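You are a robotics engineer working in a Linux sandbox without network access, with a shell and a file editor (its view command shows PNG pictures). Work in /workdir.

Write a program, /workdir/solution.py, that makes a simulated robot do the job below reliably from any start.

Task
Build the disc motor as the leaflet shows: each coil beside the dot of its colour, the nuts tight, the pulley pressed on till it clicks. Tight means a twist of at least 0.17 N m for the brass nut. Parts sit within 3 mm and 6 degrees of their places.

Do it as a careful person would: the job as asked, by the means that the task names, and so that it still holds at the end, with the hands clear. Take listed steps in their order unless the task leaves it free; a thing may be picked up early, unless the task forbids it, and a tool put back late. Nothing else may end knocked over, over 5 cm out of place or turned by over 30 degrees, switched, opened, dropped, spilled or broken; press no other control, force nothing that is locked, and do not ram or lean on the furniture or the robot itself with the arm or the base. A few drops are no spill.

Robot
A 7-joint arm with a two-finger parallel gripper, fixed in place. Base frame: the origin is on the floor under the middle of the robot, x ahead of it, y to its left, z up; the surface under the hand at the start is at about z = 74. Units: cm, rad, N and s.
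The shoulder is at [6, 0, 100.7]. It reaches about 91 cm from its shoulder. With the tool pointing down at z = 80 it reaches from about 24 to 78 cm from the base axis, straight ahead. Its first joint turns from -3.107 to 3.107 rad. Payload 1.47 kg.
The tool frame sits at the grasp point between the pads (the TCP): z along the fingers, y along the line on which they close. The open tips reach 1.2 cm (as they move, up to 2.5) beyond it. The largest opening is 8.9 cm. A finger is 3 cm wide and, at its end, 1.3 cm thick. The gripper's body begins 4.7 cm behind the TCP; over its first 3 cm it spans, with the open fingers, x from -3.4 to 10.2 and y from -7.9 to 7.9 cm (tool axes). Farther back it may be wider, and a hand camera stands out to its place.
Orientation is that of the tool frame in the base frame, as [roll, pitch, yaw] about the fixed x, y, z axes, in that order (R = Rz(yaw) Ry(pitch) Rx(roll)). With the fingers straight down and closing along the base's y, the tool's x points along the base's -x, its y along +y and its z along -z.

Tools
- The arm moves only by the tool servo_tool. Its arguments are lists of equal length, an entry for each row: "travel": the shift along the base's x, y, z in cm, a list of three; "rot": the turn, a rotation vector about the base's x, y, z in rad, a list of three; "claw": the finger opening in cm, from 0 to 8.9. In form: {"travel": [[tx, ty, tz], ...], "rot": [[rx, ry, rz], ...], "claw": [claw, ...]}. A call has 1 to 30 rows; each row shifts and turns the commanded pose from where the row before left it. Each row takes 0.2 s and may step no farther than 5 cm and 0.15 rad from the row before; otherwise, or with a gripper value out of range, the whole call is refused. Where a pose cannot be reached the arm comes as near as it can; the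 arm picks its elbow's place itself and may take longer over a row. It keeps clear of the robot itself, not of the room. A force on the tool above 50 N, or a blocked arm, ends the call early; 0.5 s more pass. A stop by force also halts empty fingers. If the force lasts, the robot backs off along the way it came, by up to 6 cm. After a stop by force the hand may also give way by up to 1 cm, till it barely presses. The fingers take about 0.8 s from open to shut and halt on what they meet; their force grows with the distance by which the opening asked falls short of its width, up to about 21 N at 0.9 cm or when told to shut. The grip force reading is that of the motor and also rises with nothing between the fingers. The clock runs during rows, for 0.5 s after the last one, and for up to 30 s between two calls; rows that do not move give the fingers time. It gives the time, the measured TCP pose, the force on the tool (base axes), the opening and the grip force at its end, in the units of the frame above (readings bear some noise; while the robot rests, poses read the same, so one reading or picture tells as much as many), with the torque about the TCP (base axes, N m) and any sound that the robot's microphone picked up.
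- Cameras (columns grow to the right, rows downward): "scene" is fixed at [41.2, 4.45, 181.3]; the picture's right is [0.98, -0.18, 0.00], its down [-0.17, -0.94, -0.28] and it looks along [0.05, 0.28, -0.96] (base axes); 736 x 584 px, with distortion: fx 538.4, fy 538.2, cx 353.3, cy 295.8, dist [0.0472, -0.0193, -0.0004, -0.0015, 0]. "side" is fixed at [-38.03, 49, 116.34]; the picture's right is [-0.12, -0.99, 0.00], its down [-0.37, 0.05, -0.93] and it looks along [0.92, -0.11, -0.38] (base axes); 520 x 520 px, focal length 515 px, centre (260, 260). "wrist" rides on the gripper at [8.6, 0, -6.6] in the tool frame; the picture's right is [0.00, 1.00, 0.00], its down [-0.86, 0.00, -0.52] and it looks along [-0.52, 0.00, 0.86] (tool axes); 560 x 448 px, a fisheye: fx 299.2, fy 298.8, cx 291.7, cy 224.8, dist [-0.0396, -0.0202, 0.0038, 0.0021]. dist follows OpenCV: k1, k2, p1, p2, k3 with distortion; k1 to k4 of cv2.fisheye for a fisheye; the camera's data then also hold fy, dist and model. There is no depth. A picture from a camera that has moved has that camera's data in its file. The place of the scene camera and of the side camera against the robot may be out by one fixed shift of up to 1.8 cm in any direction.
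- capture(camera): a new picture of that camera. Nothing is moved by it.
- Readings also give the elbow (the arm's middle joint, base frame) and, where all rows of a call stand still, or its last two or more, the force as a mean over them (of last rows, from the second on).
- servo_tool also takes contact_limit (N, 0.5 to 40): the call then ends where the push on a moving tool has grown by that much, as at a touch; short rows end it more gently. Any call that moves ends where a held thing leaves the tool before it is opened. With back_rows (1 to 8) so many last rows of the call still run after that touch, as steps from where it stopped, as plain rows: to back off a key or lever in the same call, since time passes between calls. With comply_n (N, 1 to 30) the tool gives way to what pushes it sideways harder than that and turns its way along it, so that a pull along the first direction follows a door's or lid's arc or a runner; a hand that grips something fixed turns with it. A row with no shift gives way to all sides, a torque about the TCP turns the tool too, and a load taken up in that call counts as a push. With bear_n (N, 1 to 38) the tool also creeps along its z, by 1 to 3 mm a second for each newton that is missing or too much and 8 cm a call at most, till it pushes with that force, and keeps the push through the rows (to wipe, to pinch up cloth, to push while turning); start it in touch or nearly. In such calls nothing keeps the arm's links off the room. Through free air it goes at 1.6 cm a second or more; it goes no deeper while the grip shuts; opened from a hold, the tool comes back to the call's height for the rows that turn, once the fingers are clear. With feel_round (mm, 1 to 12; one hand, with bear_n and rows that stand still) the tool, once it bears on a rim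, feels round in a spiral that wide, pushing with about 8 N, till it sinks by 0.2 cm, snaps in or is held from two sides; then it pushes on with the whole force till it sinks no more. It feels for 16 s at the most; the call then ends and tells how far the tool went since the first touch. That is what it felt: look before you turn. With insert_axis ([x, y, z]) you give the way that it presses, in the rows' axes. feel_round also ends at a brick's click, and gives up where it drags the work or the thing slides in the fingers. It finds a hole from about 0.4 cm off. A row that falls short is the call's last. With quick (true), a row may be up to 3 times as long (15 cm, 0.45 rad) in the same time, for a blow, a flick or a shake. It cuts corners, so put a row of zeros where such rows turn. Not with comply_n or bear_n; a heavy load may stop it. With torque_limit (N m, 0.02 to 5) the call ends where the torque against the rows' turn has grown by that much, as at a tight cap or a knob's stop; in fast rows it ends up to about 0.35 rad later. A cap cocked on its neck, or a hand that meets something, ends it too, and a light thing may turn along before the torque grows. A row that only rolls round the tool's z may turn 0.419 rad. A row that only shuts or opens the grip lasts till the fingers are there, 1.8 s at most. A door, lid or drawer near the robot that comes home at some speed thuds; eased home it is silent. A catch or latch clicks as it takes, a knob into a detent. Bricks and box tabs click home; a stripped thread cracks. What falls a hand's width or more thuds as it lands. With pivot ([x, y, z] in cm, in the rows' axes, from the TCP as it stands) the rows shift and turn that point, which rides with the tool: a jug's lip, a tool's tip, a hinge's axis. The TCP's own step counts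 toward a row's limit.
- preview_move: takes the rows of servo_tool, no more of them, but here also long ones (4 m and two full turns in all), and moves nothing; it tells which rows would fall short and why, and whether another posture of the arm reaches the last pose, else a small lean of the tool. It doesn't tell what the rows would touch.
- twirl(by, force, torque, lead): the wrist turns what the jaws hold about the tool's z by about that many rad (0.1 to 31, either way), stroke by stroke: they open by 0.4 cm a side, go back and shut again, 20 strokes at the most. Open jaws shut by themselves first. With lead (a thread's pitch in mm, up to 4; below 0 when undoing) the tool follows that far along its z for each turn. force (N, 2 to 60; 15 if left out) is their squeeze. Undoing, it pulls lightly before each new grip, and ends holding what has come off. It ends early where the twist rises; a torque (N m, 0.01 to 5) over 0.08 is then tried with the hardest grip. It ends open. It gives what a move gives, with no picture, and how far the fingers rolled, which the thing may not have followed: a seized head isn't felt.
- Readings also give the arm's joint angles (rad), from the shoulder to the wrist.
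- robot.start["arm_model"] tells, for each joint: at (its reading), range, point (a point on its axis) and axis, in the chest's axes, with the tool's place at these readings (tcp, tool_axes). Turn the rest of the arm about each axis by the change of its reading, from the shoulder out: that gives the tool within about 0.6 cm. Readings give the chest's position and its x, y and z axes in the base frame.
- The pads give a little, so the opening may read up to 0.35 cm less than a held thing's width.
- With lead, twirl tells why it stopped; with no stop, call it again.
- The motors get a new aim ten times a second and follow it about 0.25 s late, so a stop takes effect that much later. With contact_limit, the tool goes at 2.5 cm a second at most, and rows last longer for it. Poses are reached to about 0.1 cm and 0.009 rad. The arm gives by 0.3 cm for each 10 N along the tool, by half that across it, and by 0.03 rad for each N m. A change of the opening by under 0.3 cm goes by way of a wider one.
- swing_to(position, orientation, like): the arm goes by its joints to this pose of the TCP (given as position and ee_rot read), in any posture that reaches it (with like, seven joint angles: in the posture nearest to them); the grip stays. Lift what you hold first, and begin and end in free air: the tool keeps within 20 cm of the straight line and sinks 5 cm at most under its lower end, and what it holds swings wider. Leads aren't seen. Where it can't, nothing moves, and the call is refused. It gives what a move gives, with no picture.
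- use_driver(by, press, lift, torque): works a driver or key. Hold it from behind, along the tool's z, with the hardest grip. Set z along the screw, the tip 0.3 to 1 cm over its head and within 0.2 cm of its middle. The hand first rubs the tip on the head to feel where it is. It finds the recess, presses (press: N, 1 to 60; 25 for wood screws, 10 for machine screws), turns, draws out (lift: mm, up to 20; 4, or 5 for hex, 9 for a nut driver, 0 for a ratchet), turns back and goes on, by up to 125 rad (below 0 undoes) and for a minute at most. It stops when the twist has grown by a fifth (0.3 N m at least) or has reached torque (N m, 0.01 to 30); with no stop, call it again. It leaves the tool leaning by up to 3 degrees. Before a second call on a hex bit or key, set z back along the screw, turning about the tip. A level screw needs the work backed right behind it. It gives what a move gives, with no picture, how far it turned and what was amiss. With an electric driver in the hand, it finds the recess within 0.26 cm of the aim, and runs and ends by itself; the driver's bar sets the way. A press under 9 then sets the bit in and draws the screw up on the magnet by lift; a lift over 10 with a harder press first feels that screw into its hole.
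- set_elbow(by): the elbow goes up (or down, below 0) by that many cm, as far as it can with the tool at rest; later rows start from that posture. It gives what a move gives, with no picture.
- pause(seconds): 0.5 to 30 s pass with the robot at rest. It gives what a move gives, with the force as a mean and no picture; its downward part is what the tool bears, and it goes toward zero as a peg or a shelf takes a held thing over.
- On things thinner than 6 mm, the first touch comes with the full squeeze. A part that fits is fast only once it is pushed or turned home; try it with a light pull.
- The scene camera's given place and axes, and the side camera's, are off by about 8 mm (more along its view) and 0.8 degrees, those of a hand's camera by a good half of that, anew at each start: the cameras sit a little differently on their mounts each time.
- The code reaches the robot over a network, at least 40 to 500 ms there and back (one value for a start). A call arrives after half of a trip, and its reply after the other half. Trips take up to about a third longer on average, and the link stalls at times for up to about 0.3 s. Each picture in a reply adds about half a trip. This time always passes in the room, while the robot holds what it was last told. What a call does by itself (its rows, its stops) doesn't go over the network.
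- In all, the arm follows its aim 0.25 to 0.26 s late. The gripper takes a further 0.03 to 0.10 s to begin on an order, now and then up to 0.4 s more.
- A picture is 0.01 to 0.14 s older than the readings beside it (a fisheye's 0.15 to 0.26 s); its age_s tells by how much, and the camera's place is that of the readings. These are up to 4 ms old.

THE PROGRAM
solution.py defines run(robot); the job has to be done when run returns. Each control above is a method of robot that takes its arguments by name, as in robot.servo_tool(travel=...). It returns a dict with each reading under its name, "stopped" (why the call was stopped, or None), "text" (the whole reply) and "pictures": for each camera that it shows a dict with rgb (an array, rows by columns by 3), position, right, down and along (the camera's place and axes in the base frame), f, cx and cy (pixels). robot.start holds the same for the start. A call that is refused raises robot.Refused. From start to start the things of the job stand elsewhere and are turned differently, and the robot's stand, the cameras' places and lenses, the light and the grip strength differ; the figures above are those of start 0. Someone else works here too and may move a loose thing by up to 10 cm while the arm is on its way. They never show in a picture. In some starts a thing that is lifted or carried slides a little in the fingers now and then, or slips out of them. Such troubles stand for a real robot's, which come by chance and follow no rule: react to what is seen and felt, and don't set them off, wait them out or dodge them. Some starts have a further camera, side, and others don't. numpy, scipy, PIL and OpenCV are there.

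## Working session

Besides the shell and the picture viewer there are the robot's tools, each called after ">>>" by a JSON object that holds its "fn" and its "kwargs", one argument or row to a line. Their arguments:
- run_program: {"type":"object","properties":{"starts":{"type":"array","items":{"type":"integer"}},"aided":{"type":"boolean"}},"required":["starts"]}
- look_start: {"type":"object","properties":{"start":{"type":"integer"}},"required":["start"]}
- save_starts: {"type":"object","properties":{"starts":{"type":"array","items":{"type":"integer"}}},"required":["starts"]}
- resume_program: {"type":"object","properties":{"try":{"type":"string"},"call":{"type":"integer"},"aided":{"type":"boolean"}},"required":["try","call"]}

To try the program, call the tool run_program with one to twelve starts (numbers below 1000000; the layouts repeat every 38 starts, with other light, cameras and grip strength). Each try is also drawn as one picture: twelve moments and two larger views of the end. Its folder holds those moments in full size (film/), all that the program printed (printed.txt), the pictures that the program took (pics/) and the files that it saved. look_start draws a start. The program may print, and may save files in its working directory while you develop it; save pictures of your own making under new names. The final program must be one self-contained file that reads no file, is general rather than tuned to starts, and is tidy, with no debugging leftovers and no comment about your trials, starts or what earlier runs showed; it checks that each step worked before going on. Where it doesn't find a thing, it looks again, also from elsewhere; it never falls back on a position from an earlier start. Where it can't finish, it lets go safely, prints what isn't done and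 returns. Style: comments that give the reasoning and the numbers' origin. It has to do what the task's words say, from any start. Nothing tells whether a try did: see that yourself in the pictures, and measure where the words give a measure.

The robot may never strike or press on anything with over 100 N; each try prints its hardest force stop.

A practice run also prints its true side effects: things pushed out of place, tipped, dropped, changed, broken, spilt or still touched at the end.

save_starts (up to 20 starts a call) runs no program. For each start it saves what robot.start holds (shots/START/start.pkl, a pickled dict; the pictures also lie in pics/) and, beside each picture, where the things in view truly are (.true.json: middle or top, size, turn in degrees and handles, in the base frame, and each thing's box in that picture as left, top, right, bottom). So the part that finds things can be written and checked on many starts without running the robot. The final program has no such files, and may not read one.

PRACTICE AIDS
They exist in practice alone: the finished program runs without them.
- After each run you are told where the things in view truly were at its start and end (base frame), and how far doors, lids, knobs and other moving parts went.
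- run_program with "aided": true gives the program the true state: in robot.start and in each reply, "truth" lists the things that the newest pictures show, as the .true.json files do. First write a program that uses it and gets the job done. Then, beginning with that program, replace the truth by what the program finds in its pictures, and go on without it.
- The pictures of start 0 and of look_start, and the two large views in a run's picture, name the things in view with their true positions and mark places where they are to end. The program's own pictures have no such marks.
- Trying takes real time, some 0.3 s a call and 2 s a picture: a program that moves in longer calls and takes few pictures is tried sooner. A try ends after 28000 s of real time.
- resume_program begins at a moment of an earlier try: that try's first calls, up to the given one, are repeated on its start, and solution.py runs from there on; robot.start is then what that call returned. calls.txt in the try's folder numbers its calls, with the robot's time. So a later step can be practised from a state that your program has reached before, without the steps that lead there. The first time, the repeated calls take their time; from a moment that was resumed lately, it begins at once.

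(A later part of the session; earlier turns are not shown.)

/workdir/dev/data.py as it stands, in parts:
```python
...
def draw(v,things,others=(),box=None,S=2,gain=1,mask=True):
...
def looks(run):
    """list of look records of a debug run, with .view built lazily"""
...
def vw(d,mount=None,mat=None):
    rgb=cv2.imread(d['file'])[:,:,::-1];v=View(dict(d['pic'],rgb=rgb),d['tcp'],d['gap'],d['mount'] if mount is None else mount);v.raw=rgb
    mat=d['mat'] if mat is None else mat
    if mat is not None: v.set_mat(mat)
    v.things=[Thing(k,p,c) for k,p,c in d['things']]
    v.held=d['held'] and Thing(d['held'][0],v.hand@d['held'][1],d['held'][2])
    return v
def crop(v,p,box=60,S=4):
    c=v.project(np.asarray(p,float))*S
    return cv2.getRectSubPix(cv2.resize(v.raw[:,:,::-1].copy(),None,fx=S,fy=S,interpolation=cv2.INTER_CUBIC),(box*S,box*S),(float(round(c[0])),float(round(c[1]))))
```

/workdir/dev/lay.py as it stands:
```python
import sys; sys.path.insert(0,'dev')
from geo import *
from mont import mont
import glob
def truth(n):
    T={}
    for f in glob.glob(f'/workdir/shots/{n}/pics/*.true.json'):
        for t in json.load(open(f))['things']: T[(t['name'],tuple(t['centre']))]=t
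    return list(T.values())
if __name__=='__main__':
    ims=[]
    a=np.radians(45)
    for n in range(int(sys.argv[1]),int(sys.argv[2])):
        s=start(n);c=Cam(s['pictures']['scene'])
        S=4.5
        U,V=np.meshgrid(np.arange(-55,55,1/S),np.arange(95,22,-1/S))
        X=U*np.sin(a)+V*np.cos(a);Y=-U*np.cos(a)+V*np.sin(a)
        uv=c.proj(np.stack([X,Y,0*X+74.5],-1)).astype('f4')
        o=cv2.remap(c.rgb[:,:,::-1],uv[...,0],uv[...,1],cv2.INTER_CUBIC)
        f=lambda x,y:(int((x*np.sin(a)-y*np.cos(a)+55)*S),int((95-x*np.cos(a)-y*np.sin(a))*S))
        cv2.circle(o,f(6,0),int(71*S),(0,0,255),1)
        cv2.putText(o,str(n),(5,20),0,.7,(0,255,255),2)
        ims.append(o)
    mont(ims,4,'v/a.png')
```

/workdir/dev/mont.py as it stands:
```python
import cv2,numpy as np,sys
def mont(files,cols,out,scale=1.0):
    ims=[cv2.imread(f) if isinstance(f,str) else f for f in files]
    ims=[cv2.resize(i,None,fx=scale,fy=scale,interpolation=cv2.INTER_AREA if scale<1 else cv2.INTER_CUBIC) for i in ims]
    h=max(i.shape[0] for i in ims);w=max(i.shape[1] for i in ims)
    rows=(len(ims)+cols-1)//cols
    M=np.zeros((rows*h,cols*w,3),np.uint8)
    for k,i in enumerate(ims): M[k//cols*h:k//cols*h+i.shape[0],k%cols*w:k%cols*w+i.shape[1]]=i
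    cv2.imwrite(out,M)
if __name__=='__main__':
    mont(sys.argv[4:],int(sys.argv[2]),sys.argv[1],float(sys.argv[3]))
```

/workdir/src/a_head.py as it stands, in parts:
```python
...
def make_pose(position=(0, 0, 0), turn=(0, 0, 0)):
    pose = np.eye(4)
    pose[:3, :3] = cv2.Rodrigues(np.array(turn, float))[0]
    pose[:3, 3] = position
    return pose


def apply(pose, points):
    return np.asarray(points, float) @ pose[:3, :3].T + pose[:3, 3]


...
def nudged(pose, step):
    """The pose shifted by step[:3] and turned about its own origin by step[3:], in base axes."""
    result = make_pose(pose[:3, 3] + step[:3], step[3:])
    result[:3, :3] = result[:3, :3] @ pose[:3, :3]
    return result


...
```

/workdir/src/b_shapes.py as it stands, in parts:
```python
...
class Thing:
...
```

```bash
cd /workdir; sed -n '651,684p;964,999p' runs/023_start32/log.txt | cut -c1-220; sed -n '1280,1289p;1362,1371p;1690,1704p' runs/023_start32/log.txt | cut -c1-220
```

```text
plan sleeve [3.66, 2.08, array([31.28, 49.25, 79.71,  1.1 ,  0.  ]), 1.6, 3.0]
PICK sleeve None [31.28 49.25 74.01]
travel [31.28 49.25 83.51  1.1   0.  ]
    657.8 [31.25 49.23 86.59] e [-0.03 -0.02  0.08] [-0.4  0.4 -0.5] F [ 0.   0.3 -0.5] g 2.97 f 0.1 q [ 0.18 -0.08  0.93  0.06]  
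    658.8 [31.31 49.25 86.52] e [ 0.03 -0.    0.01] [-0.2  0.3 -0.5] F [-0.6  0.   0.4] g 2.97 f 0.1 q [ 0.05 -0.02  0.92  0.02]  
    660.2 [31.38 49.36 83.49] e [ 0.1   0.11 -0.02] [-0.2  0.3 -0.6] F [ 0.2 -0.8  1.1] g 2.97 f 0.1 q [0.01 0.   0.85 0.  ]  
    661.1 [31.38 49.38 83.47] e [ 0.1   0.13 -0.04] [-0.2  0.3 -0.6] F [ 0.  -0.3  0.1] g 2.97 f 0.0 q [0.01 0.   0.85 0.01]  
    662.2 [31.38 49.38 83.47] e [ 0.1   0.13 -0.04] [-0.2  0.3 -0.6] F [ 0.   0.  -0.2] g 2.97 f 0.1 q [0.01 0.   0.85 0.01]  
look 96
hover sleeve 0.61 0.6 [ 0.01 -0.02  0.  ]
    665.1 [31.3  49.19 79.65] e [ 0.01 -0.05 -0.06] [-0.2  0.3 -0.6] F [-0.1 -0.4  0.9] g 2.97 f 0.1 q [ 0.01 -0.    0.76  0.01]  
    666.4 [31.3  49.19 79.67] e [ 0.01 -0.05 -0.04] [-0.3  0.3  0.3] F [-0.2 -0.2 -0.2] g 1.54 f 27.5 q [ 0.01 -0.01  0.76 -0.  ]  
    667.5 [31.3  49.19 79.67] e [ 0.01 -0.05 -0.04] [-0.3  0.3  0.3] F [ 0.2 -0.5 -0.6] g 1.54 f 27.7 q [ 0.01 -0.01  0.76 -0.  ]  
look 97
gripped 0.49 [-0.01 -0.04  0.  ] in hand [0.01 0.02 5.66]
plan_drop [ 0.8  -1.13  0.85]
travel [35.88 17.   89.82 -1.13 -0.  ]
    674.1 [35.8  16.89 89.77] e [-0.08 -0.11 -0.05] [ 0.1  0.2 -0.1] F [-0.5 -0.3 -0.4] g 1.54 f 28.0 q [-0.25 -0.1   0.89  1.73]  
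    675.2 [35.88 16.94 89.83] e [ 0.   -0.06  0.01] [ 0.1  0.2 -0. ] F [-0.2  0.  -0.2] g 1.54 f 27.3 q [0.01 0.01 0.89 1.64]  
    676.3 [35.88 16.95 89.84] e [ 0.   -0.05  0.02] [ 0.1  0.2 -0. ] F [ 0.1  0.3 -0.7] g 1.54 f 28.4 q [0.01 0.01 0.89 1.64]  
look 98
held sleeve 0.37 0.52 0.52 [-0.59  0.    0.97] [0.   5.07 0.  ]
stator 0.62 stator False [-0.05 -0.01  0.  ] -0.01
    679.8 [36.37 15.92 88.58] e [ 0.05 -0.01  6.42] [0.  0.1 0.2] F [ 0.5 -0.1  0.4] g 1.54 f 28.1 q [-0.07  0.09  0.85  1.51] stopped in row 11: the force on the tool changed by as much as was asked; the commanded pose 
lowered 6.22
    700.9 [36.32 15.47 81.34] e [-0.05 -0.45 -7.24] [-2.3  2.4  1. ] F [-1.1 -1.1  0.6] g 1.54 f 28.9 q [-0.04  0.13  0.62  1.45] stopped in row 2: it sank and bears again, or is held from two sides; the commanded pose i
felt -1.03
    701.9 [36.35 15.47 81.33] e [ 0.03  0.   -0.01] [-1.1  2.7  0.2] F [-0.3  0.3  0. ] g 2.27 f 0.1 q [-0.04  0.13  0.62  1.45]  
    703.3 [36.27 15.41 84.64] e [-0.05 -0.06  0.03] [-1.3  2.7  0.2] F [ 0.5 -1.1  0.5] g 2.27 f 0.0 q [-0.04  0.11  0.74  1.48]  
    704.4 [36.26 15.41 84.61] e [-0.06 -0.06 -0.  ] [-1.1  2.7  0.2] F [ 0.  -0.2  0.4] g 2.27 f 0.1 q [-0.04  0.11  0.74  1.48]  
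look 99
stator 0.57 stator False [0.   0.03 0.  ] 0.02
VERIFY sleeve 0.21 [0.31 0.4  0.  ]
TROUBLE the sleeve does not show in its place at 704.4
plan sleeve [3.66, 5.0, array([49.19,  8.83, 79.71,  0.2 ,  0.  ]), 1.6, 3.0]
PICK sleeve None [49.19  8.83 74.01]
travel [49.19  8.83 83.51  0.2   0.  ]
    1062.6 [47.01  8.37 83.8 ] e [ 0.02 -0.01 -0.04] [0.1 0.  0.2] F [-0.5 -0.1  0.4] g 2.97 f 0.1 q [ 0.01 -0.   -1.25 -0.01]  
    1065.5 [ 53.94   9.79 102.85] e [ 0.09  0.01 -0.15] [0.1 0.  0.2] F [-0.2  0.5 -0.3] g 2.97 f 0.0 q [ 0.   -0.03 -0.32  0.02]  
    1067.3 [ 51.46   9.34 102.93] e [-0.06  0.03 -0.07] [-0.1 -0.4 -0.1] F [-0.6  0.7  1. ] g 2.97 f 0.1 q [-0.02 -0.02  0.57  0.02]  
    1069.7 [ 49.19   8.82 103.01] e [ 0.   -0.01  0.01] [-0.  -0.2 -0.3] F [ 0.4 -0.5  0. ] g 2.97 f 0.0 q [-0.02 -0.    1.27  0.01]  
    1072.7 [49.18  8.9  83.5 ] e [-0.01  0.07 -0.01] [-0.  -0.2 -0.3] F [-0.1  1.  -0.7] g 2.97 f 0.0 q [-0.01  0.    0.7   0.  ]  
    1073.5 [49.18  8.9  83.52] e [-0.01  0.07  0.01] [-0.  -0.2 -0.3] F [-0.2  1.  -0.1] g 2.97 f 0.3 q [-0.01  0.    0.7   0.  ]  
    1074.7 [49.18  8.9  83.51] e [-0.01  0.07  0.  ] [-0.  -0.2 -0.3] F [ 0.2 -0.6  0. ] g 2.97 f 0.1 q [-0.01  0.    0.7   0.  ]  
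look 144
hover sleeve 0.72 0.63 [0.06 0.04 0.  ]
    1077.6 [49.29  8.86 79.71] e [ 0.04 -0.01  0.  ] [-0.  -0.2 -0.3] F [ 0.2 -0.9 -0.3] g 2.97 f 0.1 q [-0.01  0.    0.59  0.  ]  
    1078.8 [49.28  8.86 79.71] e [ 0.03 -0.01  0.  ] [-0.  -0.2 -0.3] F [1.2 0.6 0. ] g 1.57 f 27.8 q [-0.01  0.    0.59  0.  ]  
    1079.9 [49.29  8.86 79.71] e [ 0.04 -0.01  0.  ] [-0.  -0.2 -0.3] F [ 0.4 -0.5  0.5] g 1.57 f 28.3 q [-0.01  0.    0.59  0.  ]  
look 145
gripped 0.66 [-0.02 -0.    0.  ] in hand [-0.07  0.    5.7 ]
plan_drop [ 0.8  -1.28  0.86]
travel [35.84 16.95 89.86 -1.28  0.  ]
    1085.3 [35.78 16.97 89.75] e [-0.06  0.02 -0.11] [-0.2 -0.2  0.2] F [-0.2  0.4  0.1] g 1.57 f 28.2 q [0.27 0.11 0.89 1.71]  
    1086.4 [35.82 16.98 89.89] e [-0.02  0.03  0.03] [-0.2 -0.2  0.4] F [-0.4 -0.4 -0.5] g 1.57 f 27.5 q [0.03 0.01 0.89 1.79]  
    1087.5 [35.81 16.99 89.89] e [-0.03  0.04  0.03] [-0.2 -0.2  0.4] F [-0.5 -1.   1.1] g 1.57 f 28.0 q [0.04 0.01 0.89 1.79]  
look 146
held sleeve 0.35 0.51 0.48 [-0.64  0.01  0.98] [0.   5.42 0.  ]
stator 0.61 stator False [-0.03 -0.02  0.  ] 0.15
    1091.2 [36.26 15.85 88.54] e [0.06 0.12 6.06] [-0.2 -0.2  0.1] F [ 0.7 -0.8  1.5] g 1.57 f 28.2 q [-0.04  0.1   0.83  1.65] stopped in row 12: the force on the tool changed by as much as was asked; the commanded pose
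lowered 6.14
    1103.7 [36.41 15.53 81.38] e [ 0.15 -0.32 -7.16] [-2.3  2.6  0.8] F [0.1 1.1 0.8] g 1.57 f 28.2 q [-0.03  0.13  0.61  1.61] stopped in row 2: it sank and bears again, or is held from two sides; the commanded pose is 
felt -1.03
    1104.8 [36.43 15.52 81.38] e [ 0.02 -0.01  0.  ] [-0.9  3.   0.2] F [ 0.2  0.4 -0.3] g 2.29 f 0.2 q [-0.03  0.13  0.61  1.61]  
    1106.2 [36.46 15.48 84.6 ] e [ 0.05 -0.05 -0.  ] [-0.9  2.8  0.2] F [-0.7  0.5 -0.8] g 2.29 f 0.2 q [-0.03  0.11  0.73  1.62]  
    1107.3 [36.47 15.48 84.57] e [ 0.06 -0.05 -0.03] [-0.9  2.8  0.2] F [-0.3 -0.7  0.3] g 2.29 f 0.1 q [-0.03  0.11  0.73  1.62]  
look 147
stator 0.56 stator False [-0.    0.01  0.  ] 0.09
VERIFY sleeve 0.14 [-0.34 -0.53  0.  ]
TROUBLE the sleeve does not show in its place at 1107.3
plan plate [5.32, 0.27, array([44.22, 24.08, 78.72, -0.17, -0.2 ]), 4.0, 5.4]
PICK plate None [42.55 24.37 76.07]
travel [44.22 24.08 84.16 -0.17 -0.2 ]
    1471.4 [44.31 24.16 84.23] e [0.09 0.08 0.07] [-0.3  0.3 -0. ] F [-0.8  0.   0. ] g 6.41 f 0.0 q [-0.15  0.19  0.97  0.56]  
    1472.5 [44.26 24.16 84.2 ] e [0.04 0.08 0.04] [-0.3  0.3  0.2] F [ 0.5  0.5 -0.4] g 5.42 f 0.1 q [-0.15  0.19  0.97  0.56]  
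    1473.6 [44.26 24.16 84.2 ] e [0.04 0.08 0.04] [-0.3  0.3  0.2] F [ 0.3 -0.4  0.5] g 5.42 f 0.0 q [-0.15  0.19  0.97  0.56]  
look 193
hover plate 0.24 0.17 [0.37 0.01 0.  ]
    1477.6 [44.41 24.16 79.07] e [0.19 0.08 0.35] [-0.5  0.3  0.2] F [ 0.  -0.2  0.5] g 5.42 f 0.4 q [-0.13  0.23  0.84  0.52] stopped in row 13: the force on the tool changed by as much as was asked; the commanded pose 
TROUBLE the fingers met something on the way down to the plate at 1477.6
plan plate [5.27, 0.24, array([43.43, 24.56, 78.48,  0.03, -0.2 ]), 4.0, 5.4]
PICK plate None [42.78 24.54 75.61]
travel [43.43 24.56 83.13  0.03 -0.2 ]
    1590.2 [43.41 24.59 83.07] e [-0.02  0.03 -0.06] [-0.2  0.2 -0.2] F [ 0.2 -0.7  1.1] g 6.39 f 0.0 q [-0.3   0.21  0.96  0.37]  
    1591.2 [43.44 24.57 83.07] e [ 0.01  0.01 -0.06] [-0.2  0.1 -0.1] F [-0.2 -1.1  0.5] g 5.39 f 0.2 q [-0.3   0.21  0.96  0.37]  
    1592.3 [43.44 24.57 83.07] e [ 0.01  0.01 -0.06] [-0.2  0.1 -0.1] F [-0.7 -0.1  0.1] g 5.39 f 0.0 q [-0.3   0.21  0.96  0.37]  
look 209
hover plate 0.28 0.24 [ 0.03 -0.04  0.  ]
    1595.8 [43.59 24.48 79.6 ] e [ 0.16 -0.08  1.12] [ 0.   0.1 -0.3] F [ 0.7  0.4 -0.5] g 5.39 f 0.0 q [-0.28  0.24  0.88  0.34] stopped in row 12: the force on the tool changed by as much as was asked; the commanded po
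TROUBLE the fingers met something on the way down to the plate at 1595.8
plan plate [5.27, 0.31, array([46.08, 24.62, 78.29, -0.06, -0.2 ]), 4.0, 5.4]
PICK plate None [44.23 24.74 75.67]
travel [46.08 24.62 83.45 -0.06 -0.2 ]
    2058.1 [45.97 24.63 83.46] e [-0.11  0.01  0.01] [-0.3  0.1 -0.4] F [ 0.3 -0.4  0.6] g 6.39 f 0.0 q [-0.24  0.21  0.99  0.43]  
    2059.2 [45.99 24.66 83.45] e [-0.09  0.04 -0.  ] [-0.4  0.  -0.2] F [ 0.1  0.3 -0.3] g 5.4 f 0.1 q [-0.24  0.21  0.99  0.43]  
    2060.3 [45.99 24.66 83.45] e [-0.09  0.04 -0.  ] [-0.4  0.  -0.2] F [ 0.1  0.  -0.3] g 5.4 f 0.0 q [-0.24  0.21  0.99  0.43]  
look 273
hover plate 0.33 0.32 [-0.03 -0.03  0.  ]
    2064.4 [46.08 24.69 78.53] e [0.   0.07 0.24] [-0.4  0.  -0.2] F [0.8 0.  0.1] g 5.4 f 0.0 q [-0.22  0.25  0.87  0.4 ] stopped in row 13: the force on the tool changed by as much as was asked; the commanded pose now 
    2065.8 [46.04 24.69 78.77] e [-0.04  0.    0.24] [-0.4 -0.3  0.1] F [ 1.5 -0.7  2.9] g 4.02 f 27.4 q [-0.22  0.25  0.87  0.4 ]  
    2066.9 [46.04 24.69 78.77] e [-0.04  0.    0.24] [-0.4 -0.3  0.1] F [ 1.4 -1.   5. ] g 4.02 f 28.0 q [-0.22  0.25  0.87  0.4 ]  
look 274
gripped 0.33 [0. 0. 0.] in hand [-1.17 -0.    3.4 ]
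held plate 0.28 0.34 0.48 [ 0.02  0.01 -0.51] [-0.01 -6.6  -0.05]
SET DOWN plate [64.76 12.12 74.01] (0, 0.2212980234354438)
```

```bash
cd /workdir; grep -n -B11 'fingers met' runs/023_start2/log.txt | grep -v 'travel' | cut -c1-220 | head -70; cat dev/show.py
```

```text
614-SEAT shaft None
615-plan shaft [-6.45, -0.17, array([41.93, 21.22, 79.02,  0.6 ,  0.25]), 1.2, 1.9]
616-PICK shaft None [47.92 25.3  80.31]
618-    751.4 [41.88 21.26 85.32] e [-0.05  0.04 -0.05] [0.4 0.3 0. ] F [ 0.  -0.3  0.5] g 2.84 f 0.0 q [ 0.02  0.07  0.38 -0.12]  
619-    752.4 [42.04 21.25 85.36] e [ 0.11  0.03 -0.01] [0.4 0.3 0.3] F [0.2 0.7 0.5] g 2.84 f 0.0 q [ 0.02  0.07  0.39 -0.13]  
620-    753.4 [42.04 21.24 85.36] e [ 0.11  0.02 -0.01] [0.4 0.3 0.3] F [-0.5 -0.7  0.1] g 1.85 f 0.1 q [ 0.02  0.07  0.39 -0.13]  
621-    754.5 [42.03 21.24 85.36] e [ 0.1   0.02 -0.01] [0.4 0.3 0.3] F [ 0.1  0.5 -0.6] g 1.85 f 0.1 q [ 0.02  0.07  0.39 -0.13]  
622-look 96
623-hover shaft 0.49 0.49 [-0.01 -0.01  0.  ]
624-    756.2 [42.07 21.17 84.69] e [ 0.14 -0.05  5.67] [0.4 0.3 0.2] F [ 0.3 -0.3  0.4] g 1.85 f 0.1 q [ 0.02  0.07  0.36 -0.13] stopped in row 4: the force on the tool changed by as much as was asked; the commanded pos
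625:TROUBLE the fingers met something on the way down to the shaft at 756.2
--
812-    1079.3 [44.94 23.36 88.85] e [-0.02  0.01 -0.02] [ 0.1 -0.2 -0.6] F [-0.6 -0.5  0.4] g 2.84 f 0.0 q [-0.23  0.01  0.87 -0.  ]  
813-    1081.0 [ 45.03  23.58 103.15] e [0.07 0.23 0.15] [ 0.1 -0.2 -0.3] F [-0.5  0.1 -0.1] g 2.84 f 0.0 q [-0.2  -0.02  1.27  0.02]  
814-    1082.4 [ 43.13  22.05 102.99] e [ 0.   -0.01 -0.01] [ 0.1  0.4 -0.1] F [0.6 0.1 0.5] g 2.84 f 0.0 q [-0.    0.    0.75  0.  ]  
815-    1083.9 [ 45.69  23.38 103.05] e [-0.01 -0.02  0.05] [-0.4  0.1  0.3] F [-0.8 -0.6  0.9] g 2.84 f 0.1 q [ 0.  -0.   0.1  0. ]  
816-    1087.0 [41.37 20.79 85.34] e [ 0.08 -0.   -0.08] [-0.1  0.1 -0.4] F [-0.5 -0.2  0. ] g 2.84 f 0.1 q [-0.03 -0.18 -0.7   0.03]  
817-    1088.0 [41.37 20.8  85.35] e [ 0.08  0.01 -0.07] [-0.   0.2 -0.2] F [-0.6  0.7 -0.3] g 1.84 f 0.1 q [-0.03 -0.18 -0.7   0.03]  
818-    1089.1 [41.37 20.8  85.35] e [ 0.08  0.01 -0.07] [-0.   0.2 -0.2] F [ 0.1 -0.4  0.1] g 1.84 f 0.0 q [-0.03 -0.18 -0.7   0.03]  
819-look 128
820-hover shaft 0.41 0.41 [-0.01 -0.01  0.  ]
821-    1093.4 [41.31 20.74 79.52] e [ 0.02 -0.05  1.44] [-0.1  0.1 -0.6] F [ 1.3 -1.  -0.1] g 1.81 f 0.2 q [-0.02 -0.12 -0.98 -0.02] stopped in row 17: the force on the tool changed by as much as was asked; the commande
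822:TROUBLE the fingers met something on the way down to the shaft at 1093.4
--
1008-SEAT shaft None
1009-plan shaft [-5.34, -0.15, array([41.93, 21.22, 79.05,  0.6 ,  0.25]), 1.2, 1.9]
1010-PICK shaft None [47.91 25.3  80.36]
1012-    1413.1 [41.92 21.19 85.39] e [-0.01 -0.03 -0.03] [ 0.1 -0.3  0. ] F [ 0.3 -0.4  0.6] g 2.88 f 0.0 q [ 0.02  0.05  0.38 -0.11]  
1013-    1414.1 [41.89 21.22 85.4 ] e [-0.04 -0.   -0.02] [ 0.  -0.1  0.1] F [-0.4 -0.5  0.1] g 2.88 f 0.1 q [ 0.02  0.05  0.38 -0.12]  
1014-    1415.1 [41.89 21.22 85.4 ] e [-0.04 -0.   -0.02] [0.2 0.  0.2] F [-0.5  0.   0.4] g 1.88 f 0.1 q [ 0.02  0.05  0.38 -0.12]  
1015-    1416.2 [41.89 21.22 85.4 ] e [-0.04 -0.   -0.02] [0.2 0.  0.2] F [0.2 0.2 0.1] g 1.88 f 0.1 q [ 0.02  0.05  0.38 -0.12]  
1016-look 160
1017-hover shaft 0.46 0.43 [0.01 0.03 0.  ]
1018-    1419.9 [41.99 21.09 80.42] e [ 0.06 -0.13  1.37] [ 0.  -0.1  0. ] F [-1.1 -1.5  1.7] g 1.83 f 0.0 q [ 0.02  0.07  0.21 -0.13] stopped in row 14: the force on the tool changed by as much as was asked; the command
1019:TROUBLE the fingers met something on the way down to the shaft at 1419.9
--
1204-SEAT shaft None
1205-plan shaft [-9.01, -0.28, array([42.56, 21.67, 79.22,  0.6 ,  0.25]), 1.2, 1.9]
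1206-PICK shaft None [47.91 25.32 80.3 ]
1208-    1747.5 [42.6  21.73 85.39] e [0.04 0.06 0.02] [ 0.6 -0.2 -0.4] F [-1.8 -1.8  2.5] g 2.89 f 0.1 q [ 0.01  0.05  0.38 -0.11]  
1209-    1748.4 [42.55 21.6  85.37] e [-0.01 -0.07  0.  ] [ 0.5 -0.1 -0.3] F [ 0.4 -0.1  0.5] g 2.88 f 0.1 q [ 0.01  0.05  0.38 -0.11]  
1210-    1749.4 [42.58 21.64 85.37] e [ 0.02 -0.03  0.  ] [ 0.3 -0.2 -0.3] F [-0.9  0.   0.2] g 1.91 f 0.1 q [ 0.01  0.05  0.38 -0.11]  
1211-    1750.5 [42.58 21.65 85.38] e [ 0.02 -0.02  0.01] [ 0.3 -0.2 -0.1] F [0.9 0.2 0.8] g 1.91 f 0.1 q [ 0.01  0.05  0.38 -0.11]  
1212-look 192
1213-hover shaft 0.47 0.45 [ 0.02 -0.01  0.  ]
1214-    1753.6 [42.55 21.49 81.73] e [-0.01 -0.18  2.51] [ 0.3  0.1 -0.3] F [ 2.1 -1.7 -1.6] g 1.86 f 0.1 q [ 0.01  0.07  0.26 -0.13] stopped in row 11: the force on the tool changed by as much as was asked; the command
1215:TROUBLE the fingers met something on the way down to the shaft at 1753.6
--
1404-    2078.1 [44.94 23.35 88.91] e [-0.02 -0.01  0.04] [ 0.2  0.4 -0.3] F [1.2 0.1 0.7] g 2.89 f 0.0 q [-0.05  0.01  0.87 -0.  ]  
1405-    2079.7 [ 44.93  23.49 102.9 ] e [-0.03  0.13 -0.1 ] [0.2 0.4 0.1] F [0.9 0.3 0. ] g 2.89 f 0.1 q [-0.03  0.    1.27  0.  ]  
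1406-    2081.2 [ 43.3   22.16 102.93] e [ 0.02 -0.02 -0.07] [-0.1  0.3 -0.2] F [-0.6  1.   0. ] g 2.89 f 0.0 q [ 0.01  0.01  0.75 -0.  ]  
1407-    2082.7 [ 45.71  23.39 103.04] e [ 0.02 -0.03  0.04] [-0.1 -0.3  0. ] F [ 0.1  0.3 -0.4] g 2.89 f 0.0 q [ 0.01  0.01  0.09 -0.01]  
1408-    2085.7 [41.61 21.02 85.37] e [ 0.01  0.01 -0.04] [-0.3 -0.1 -0.6] F [-0.1  0.3 -0.3] g 2.89 f 0.1 q [-0.04 -0.16 -0.7   0.02]  
1409-    2086.8 [41.61 21.02 85.42] e [0.01 0.01 0.01] [-0.3 -0.1  0.3] F [ 0.2  0.4 -0.7] g 1.88 f 0.0 q [-0.05 -0.18 -0.7   0.03]  
1410-    2087.9 [41.61 21.02 85.42] e [0.01 0.01 0.01] [-0.3 -0.1  0.3] F [ 0.5 -0.1 -0.3] g 1.88 f 0.1 q [-0.04 -0.18 -0.7   0.03]  
1411-look 224
1412-hover shaft 0.42 0.41 [-0.   -0.02  0.  ]
1413-    2090.1 [41.57 20.92 83.84] e [-0.03 -0.09  5.55] [-0.2 -0.1  0.1] F [ 2.  -1.6  1.9] g 1.82 f 0.0 q [-0.04 -0.17 -0.78  0.01] stopped in row 6: the force on the tool changed by as much as was asked; the commande
1414:TROUBLE the fingers met something on the way down to the shaft at 2090.1
--
1600-SEAT shaft None
1601-plan shaft [-9.95, -0.27, array([41.53, 20.96, 78.3 ,  0.6 ,  0.5 ]), 1.2, 1.9]
1602-PICK shaft None [47.92 25.33 80.29]
1604-    2422.8 [41.41 20.93 85.54] e [-0.12 -0.03  0.04] [ 0.3 -0.5 -0.1] F [0.5 0.1 0.4] g 2.88 f 0.1 q [ 0.14  0.63 -0.01 -0.57]  
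1605-    2424.3 [41.53 20.92 85.52] e [ 0.   -0.04  0.02] [ 0.1 -0.3 -0. ] F [-0.3 -0.4 -0.1] g 2.88 f 0.0 q [-0.15  0.18 -0.03 -0.23]  
1606-    2425.3 [41.53 20.9  85.51] e [ 0.   -0.06  0.01] [ 0.1 -0.3 -0. ] F [0.1 0.2 0.1] g 1.88 f 0.0 q [-0.15  0.18 -0.03 -0.23]  
1607-    2426.5 [41.53 20.9  85.51] e [ 0.   -0.06  0.01] [ 0.1 -0.3 -0. ] F [-0.2 -0.2 -0.1] g 1.88 f 0.1 q [-0.15  0.18 -0.03 -0.23]  
1608-look 256
1609-hover shaft 0.45 0.45 [-0.01 -0.01  0.  ]
1610-    2430.5 [41.53 20.8  79.95] e [ 0.   -0.16  1.65] [-0.1 -0.4 -0.1] F [-0.1 -0.7  1.2] g 1.88 f 0.1 q [-2.18  0.31 -0.28 -0.36] stopped in row 15: the force on the tool changed by as much as was asked; the command
"""dev/show.py run look,look,.. [x y z box]: montage of looks (cropped round a point if given)"""
from data import *
D=looks(sys.argv[1]);ns=[int(n) for n in sys.argv[2].split(',')]
if len(sys.argv)>3:
    p=[float(x) for x in sys.argv[3:6]];box=int(sys.argv[6]) if len(sys.argv)>6 else 160
    ims=[crop(vw(D[n]),p,box,max(1,400//box)) for n in ns]
else: ims=[cv2.imread(D[n]['file']) for n in ns]
mont(ims,2 if len(sys.argv)<=3 else 4,'/workdir/v/a.png')
```

```bash
cd /workdir/dev; cat > t35.py <<'EOF'
from data import *
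D=looks('023_start32');ims=[]
for n in (97,98,146):
    v=vw(D[n]);t=v.held or Thing('sleeve',v.hand@make_pose([0,0,5.66],[np.pi,0,0]))
    g=np.linalg.inv(v.hand)@t.pose;g2=nudged(g,[-.6,0,.97,0,np.radians(5.2),0]);t2=Thing('sleeve',v.hand@g2)
    ims+=[draw(v,[t],box=150,S=2.6,mask=False,gain=1.6)*0+crop(v,apply(t.pose,[0,0,2.6]),130,3),draw(v,[t],v.things,box=130,S=3,gain=1.6),draw(v,[t2],v.things,box=130,S=3,gain=1.6)]
mont(ims,3,'/workdir/v/a.png')
EOF
python3 t35.py; grep -h '^held' ../runs/023*/log.txt ../runs/022*/log.txt ../runs/021*/log.txt | awk '{k=$3; m=($5>$4+0.05)?$5:$4; if (m>k+0.10) print}' | sort | cut -c1-120
```

```text
held bearing 0.2 0.21 0.56 [-0.   -0.01  0.3 ] [-0.   -0.19 -0.  ]
held bearing 0.26 0.41 0.41 [-0.08  0.   -0.05] [ 0. -0. -0.]
held coil 0.09 0.47 0.51 [-0.25 -0.01 -0.13] [  0.   -10.05   0.  ]
held coil 0.16 0.17 0.51 [-0.09  0.02  0.46] [-0.   -3.44 -0.  ]
held coil 0.26 0.48 0.47 [-0.09 -0.01  0.01] [0.   1.07 0.  ]
held coil 0.31 0.57 0.57 [-0.14 -0.01  0.  ] [-0.   -1.04  0.  ]
held coil 0.33 0.68 0.68 [ 0.02 -0.01  0.05] [-0.   -0.42 -0.  ]
held coil 0.34 0.56 0.56 [0.02 0.03 0.06] [-0.    0.61  0.  ]
held coil 0.36 0.57 0.57 [-0.16 -0.02  0.05] [ 0.   -0.95  0.  ]
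held coil 0.39 0.53 0.63 [-0.37  0.    0.2 ] [ 0.    0.75 -0.  ]
held coil 0.41 0.54 0.54 [-0.11  0.01  0.09] [ 0.    0.54 -0.  ]
held coil 0.43 0.58 0.58 [-0.15 -0.02  0.06] [-0.   -0.71  0.  ]
held coil 0.48 0.59 0.59 [-0.12  0.    0.04] [-0.   -1.04 -0.  ]
held coil 0.49 0.6 0.61 [-0.05  0.03  0.08] [-0.    1.01  0.  ]
held coil 0.49 0.61 0.62 [-0.08  0.01  0.11] [-0.   1.2 -0. ]
held coil 0.51 0.57 0.67 [ 0.06 -0.02 -0.  ] [-0.    3.16 -0.  ]
held coil 0.51 0.67 0.67 [ 0.18 -0.   -0.11] [0.   3.12 0.  ]
held coil 0.52 0.63 0.63 [-0.09  0.01  0.14] [ 0.    1.21 -0.  ]
held nut 0.14 0.3 0.3 [-0.   -0.   -0.05] [ 0.    0.12 -0.  ]
held nut 0.18 0.33 0.32 [ 0.06  0.03 -0.15] [-0.   -2.48  0.  ]
held nut 0.3 0.51 0.51 [ 0.25 -0.06 -0.27] [0.   0.11 0.  ]
held nut 0.32 0.53 0.52 [-0.28 -0.01  0.26] [ 0.   -4.35  0.  ]
held nut 0.48 0.61 0.62 [-0.05  0.    0.02] [-0.   -2.44 -0.  ]
held plate 0.28 0.34 0.48 [ 0.02  0.01 -0.51] [-0.01 -6.6  -0.05]
held plate 0.32 0.43 0.43 [ 0.05 -0.    0.02] [ 0.04 -0.41  0.18]
held plate 0.34 0.47 0.47 [ 0.05 -0.01  0.02] [-0.01 -0.45  0.16]
held pulley 0.23 0.44 0.45 [-0.34  0.04  0.13] [ 0.   -4.64  0.  ]
held rotor 0.48 0.61 0.61 [ 0.06 -0.01 -0.01] [-0.   -0.02  0.  ]
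held shaft 0.18 0.31 0.32 [-0.16 -0.02  0.06] [ 0.   -5.19 -0.  ]
held sleeve -0.19 0.14 0.62 [ 0.89 -0.01 -1.02] [0.   0.11 0.  ]
held sleeve 0.21 0.36 0.58 [-0.02  0.   -0.08] [-0.    1.27 -0.  ]
held sleeve 0.35 0.51 0.48 [-0.64  0.01  0.98] [0.   5.42 0.  ]
held sleeve 0.37 0.49 0.65 [-0.    0.01  0.25] [0.   5.32 0.  ]
held sleeve 0.37 0.52 0.52 [-0.59  0.    0.97] [0.   5.07 0.  ]
held sleeve 0.39 0.48 0.62 [ 0.23 -0.01 -0.41] [ 0.  -0.8  0. ]
held sleeve 0.4 0.51 0.7 [-0.02  0.01  0.3 ] [0.   6.34 0.  ]
held sleeve 0.42 0.58 0.59 [-0.01 -0.01  0.03] [ 0.    0.55 -0.  ]
held sleeve 0.48 0.53 0.6 [-0.23  0.02  0.08] [ 0.    5.26 -0.  ]
```

View /workdir/v/a.png

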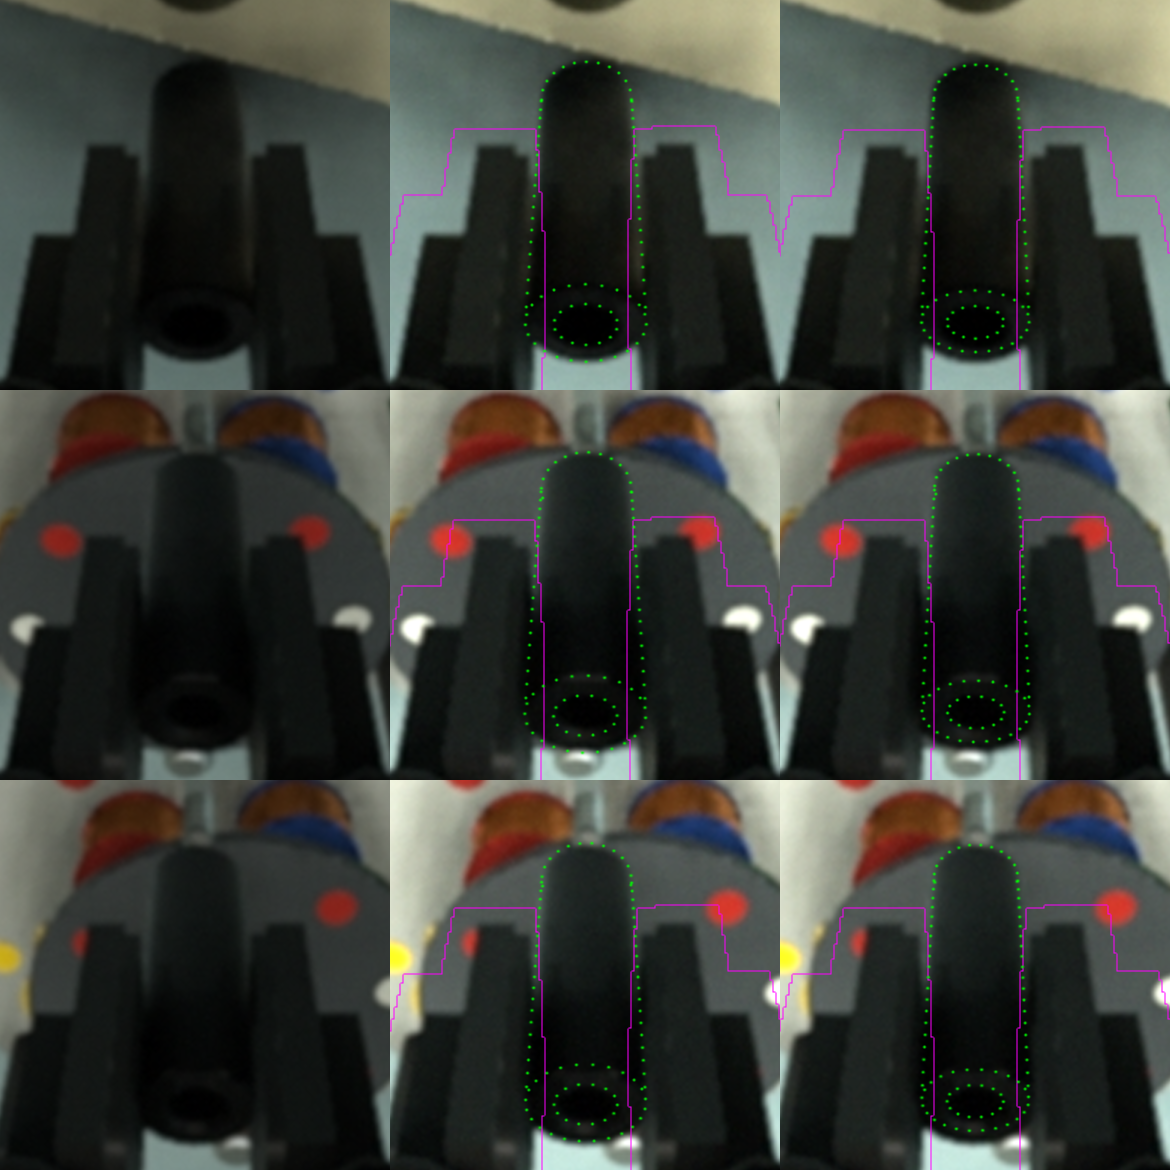

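```bash
cd /workdir; grep -n -B32 -A12 'held sleeve -0.19' runs/02[123]*/log.txt | grep -v '  e \[\| e \[' | cut -c1-200 | tail -30; grep -h '^lowered\|^felt' runs/02[123]*/log.txt | awk '{printf "%s %.1f\n",$1,$2}' | sort | uniq -c | sort -k2,2 -k3,3n | awk '{printf "%s:%s(%s) ", $2,$3,$1}'; cd dev; python3 show.py 023_start2 92,93,94,95 45 23.3 78.3 200
```

```text
runs/022_start9/log.txt-757-look 115
runs/022_start9/log.txt-758-hover sleeve 0.62 0.61 [-0.02 -0.01  0.  ]
runs/022_start9/log.txt-762-look 116
runs/022_start9/log.txt-763-gripped 0.62 [0. 0. 0.] in hand [-1.63 -0.    0.96]
runs/022_start9/log.txt-764-held sleeve 0.48 0.53 0.6 [-0.23  0.02  0.08] [ 0.    5.26 -0.  ]
runs/022_start9/log.txt-765-plan_drop [0.37 1.48 0.4 ]
runs/022_start9/log.txt-766-plan_drop [0.37 1.48 0.4 ]
runs/022_start9/log.txt-767-travel [45.07 27.3  89.32  1.48 -0.55]
runs/022_start9/log.txt-776-look 117
runs/022_start9/log.txt-777-held sleeve 0.4 0.51 0.7 [-0.02  0.01  0.3 ] [0.   6.34 0.  ]
runs/022_start9/log.txt-778-stator 0.64 stator False [-0.02  0.01  0.  ] 0.06
runs/022_start9/log.txt-780-lowered 7.54
runs/022_start9/log.txt-782-felt 2.94
runs/022_start9/log.txt-785-look 118
runs/022_start9/log.txt:786:held sleeve -0.19 0.14 0.62 [ 0.89 -0.01 -1.02] [0.   0.11 0.  ]
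runs/022_start9/log.txt-787-stator 0.51 stator False [-0.01 -0.07  0.  ] -0.27
runs/022_start9/log.txt-789-lowered 8.45
runs/022_start9/log.txt-791-felt 3.96
runs/022_start9/log.txt-793-TROUBLE the sleeve did not go home at 1050.2
runs/022_start9/log.txt-794-SET DOWN sleeve [37.26 30.97 74.  ] (1.5707963267948966, 0.9056273577343203)
runs/022_start9/log.txt-795-plan_drop [0.97 0.78 5.  ]
runs/022_start9/log.txt-796-travel [35.64 29.36 77.61  0.78  0.91]
felt:-1.0(2) felt:-0.5(1) felt:-0.3(1) felt:-0.2(4) felt:-0.1(3) felt:-0.0(2) felt:0.1(1) felt:1.0(1) felt:1.1(9) felt:1.4(1) felt:2.5(1) felt:2.8(1) felt:2.9(1) felt:4.0(1) lowered:-0.1(12) lowered:0.0(84) lowered:-0.0(139) lowered:0.1(8) lowered:0.2(3) lowered:0.3(5) lowered:0.4(1) lowered:0.5(1) lowered:0.6(2) lowered:1.1(2) lowered:1.2(7) lowered:2.1(2) lowered:2.2(2) lowered:2.4(1) lowered:2.5(1) lowered:6.1(1) lowered:6.2(1) lowered:6.9(1) lowered:7.0(1) lowered:7.3(1) lowered:7.5(1) lowered:7.6(1) lowered:8.4(1) 
```

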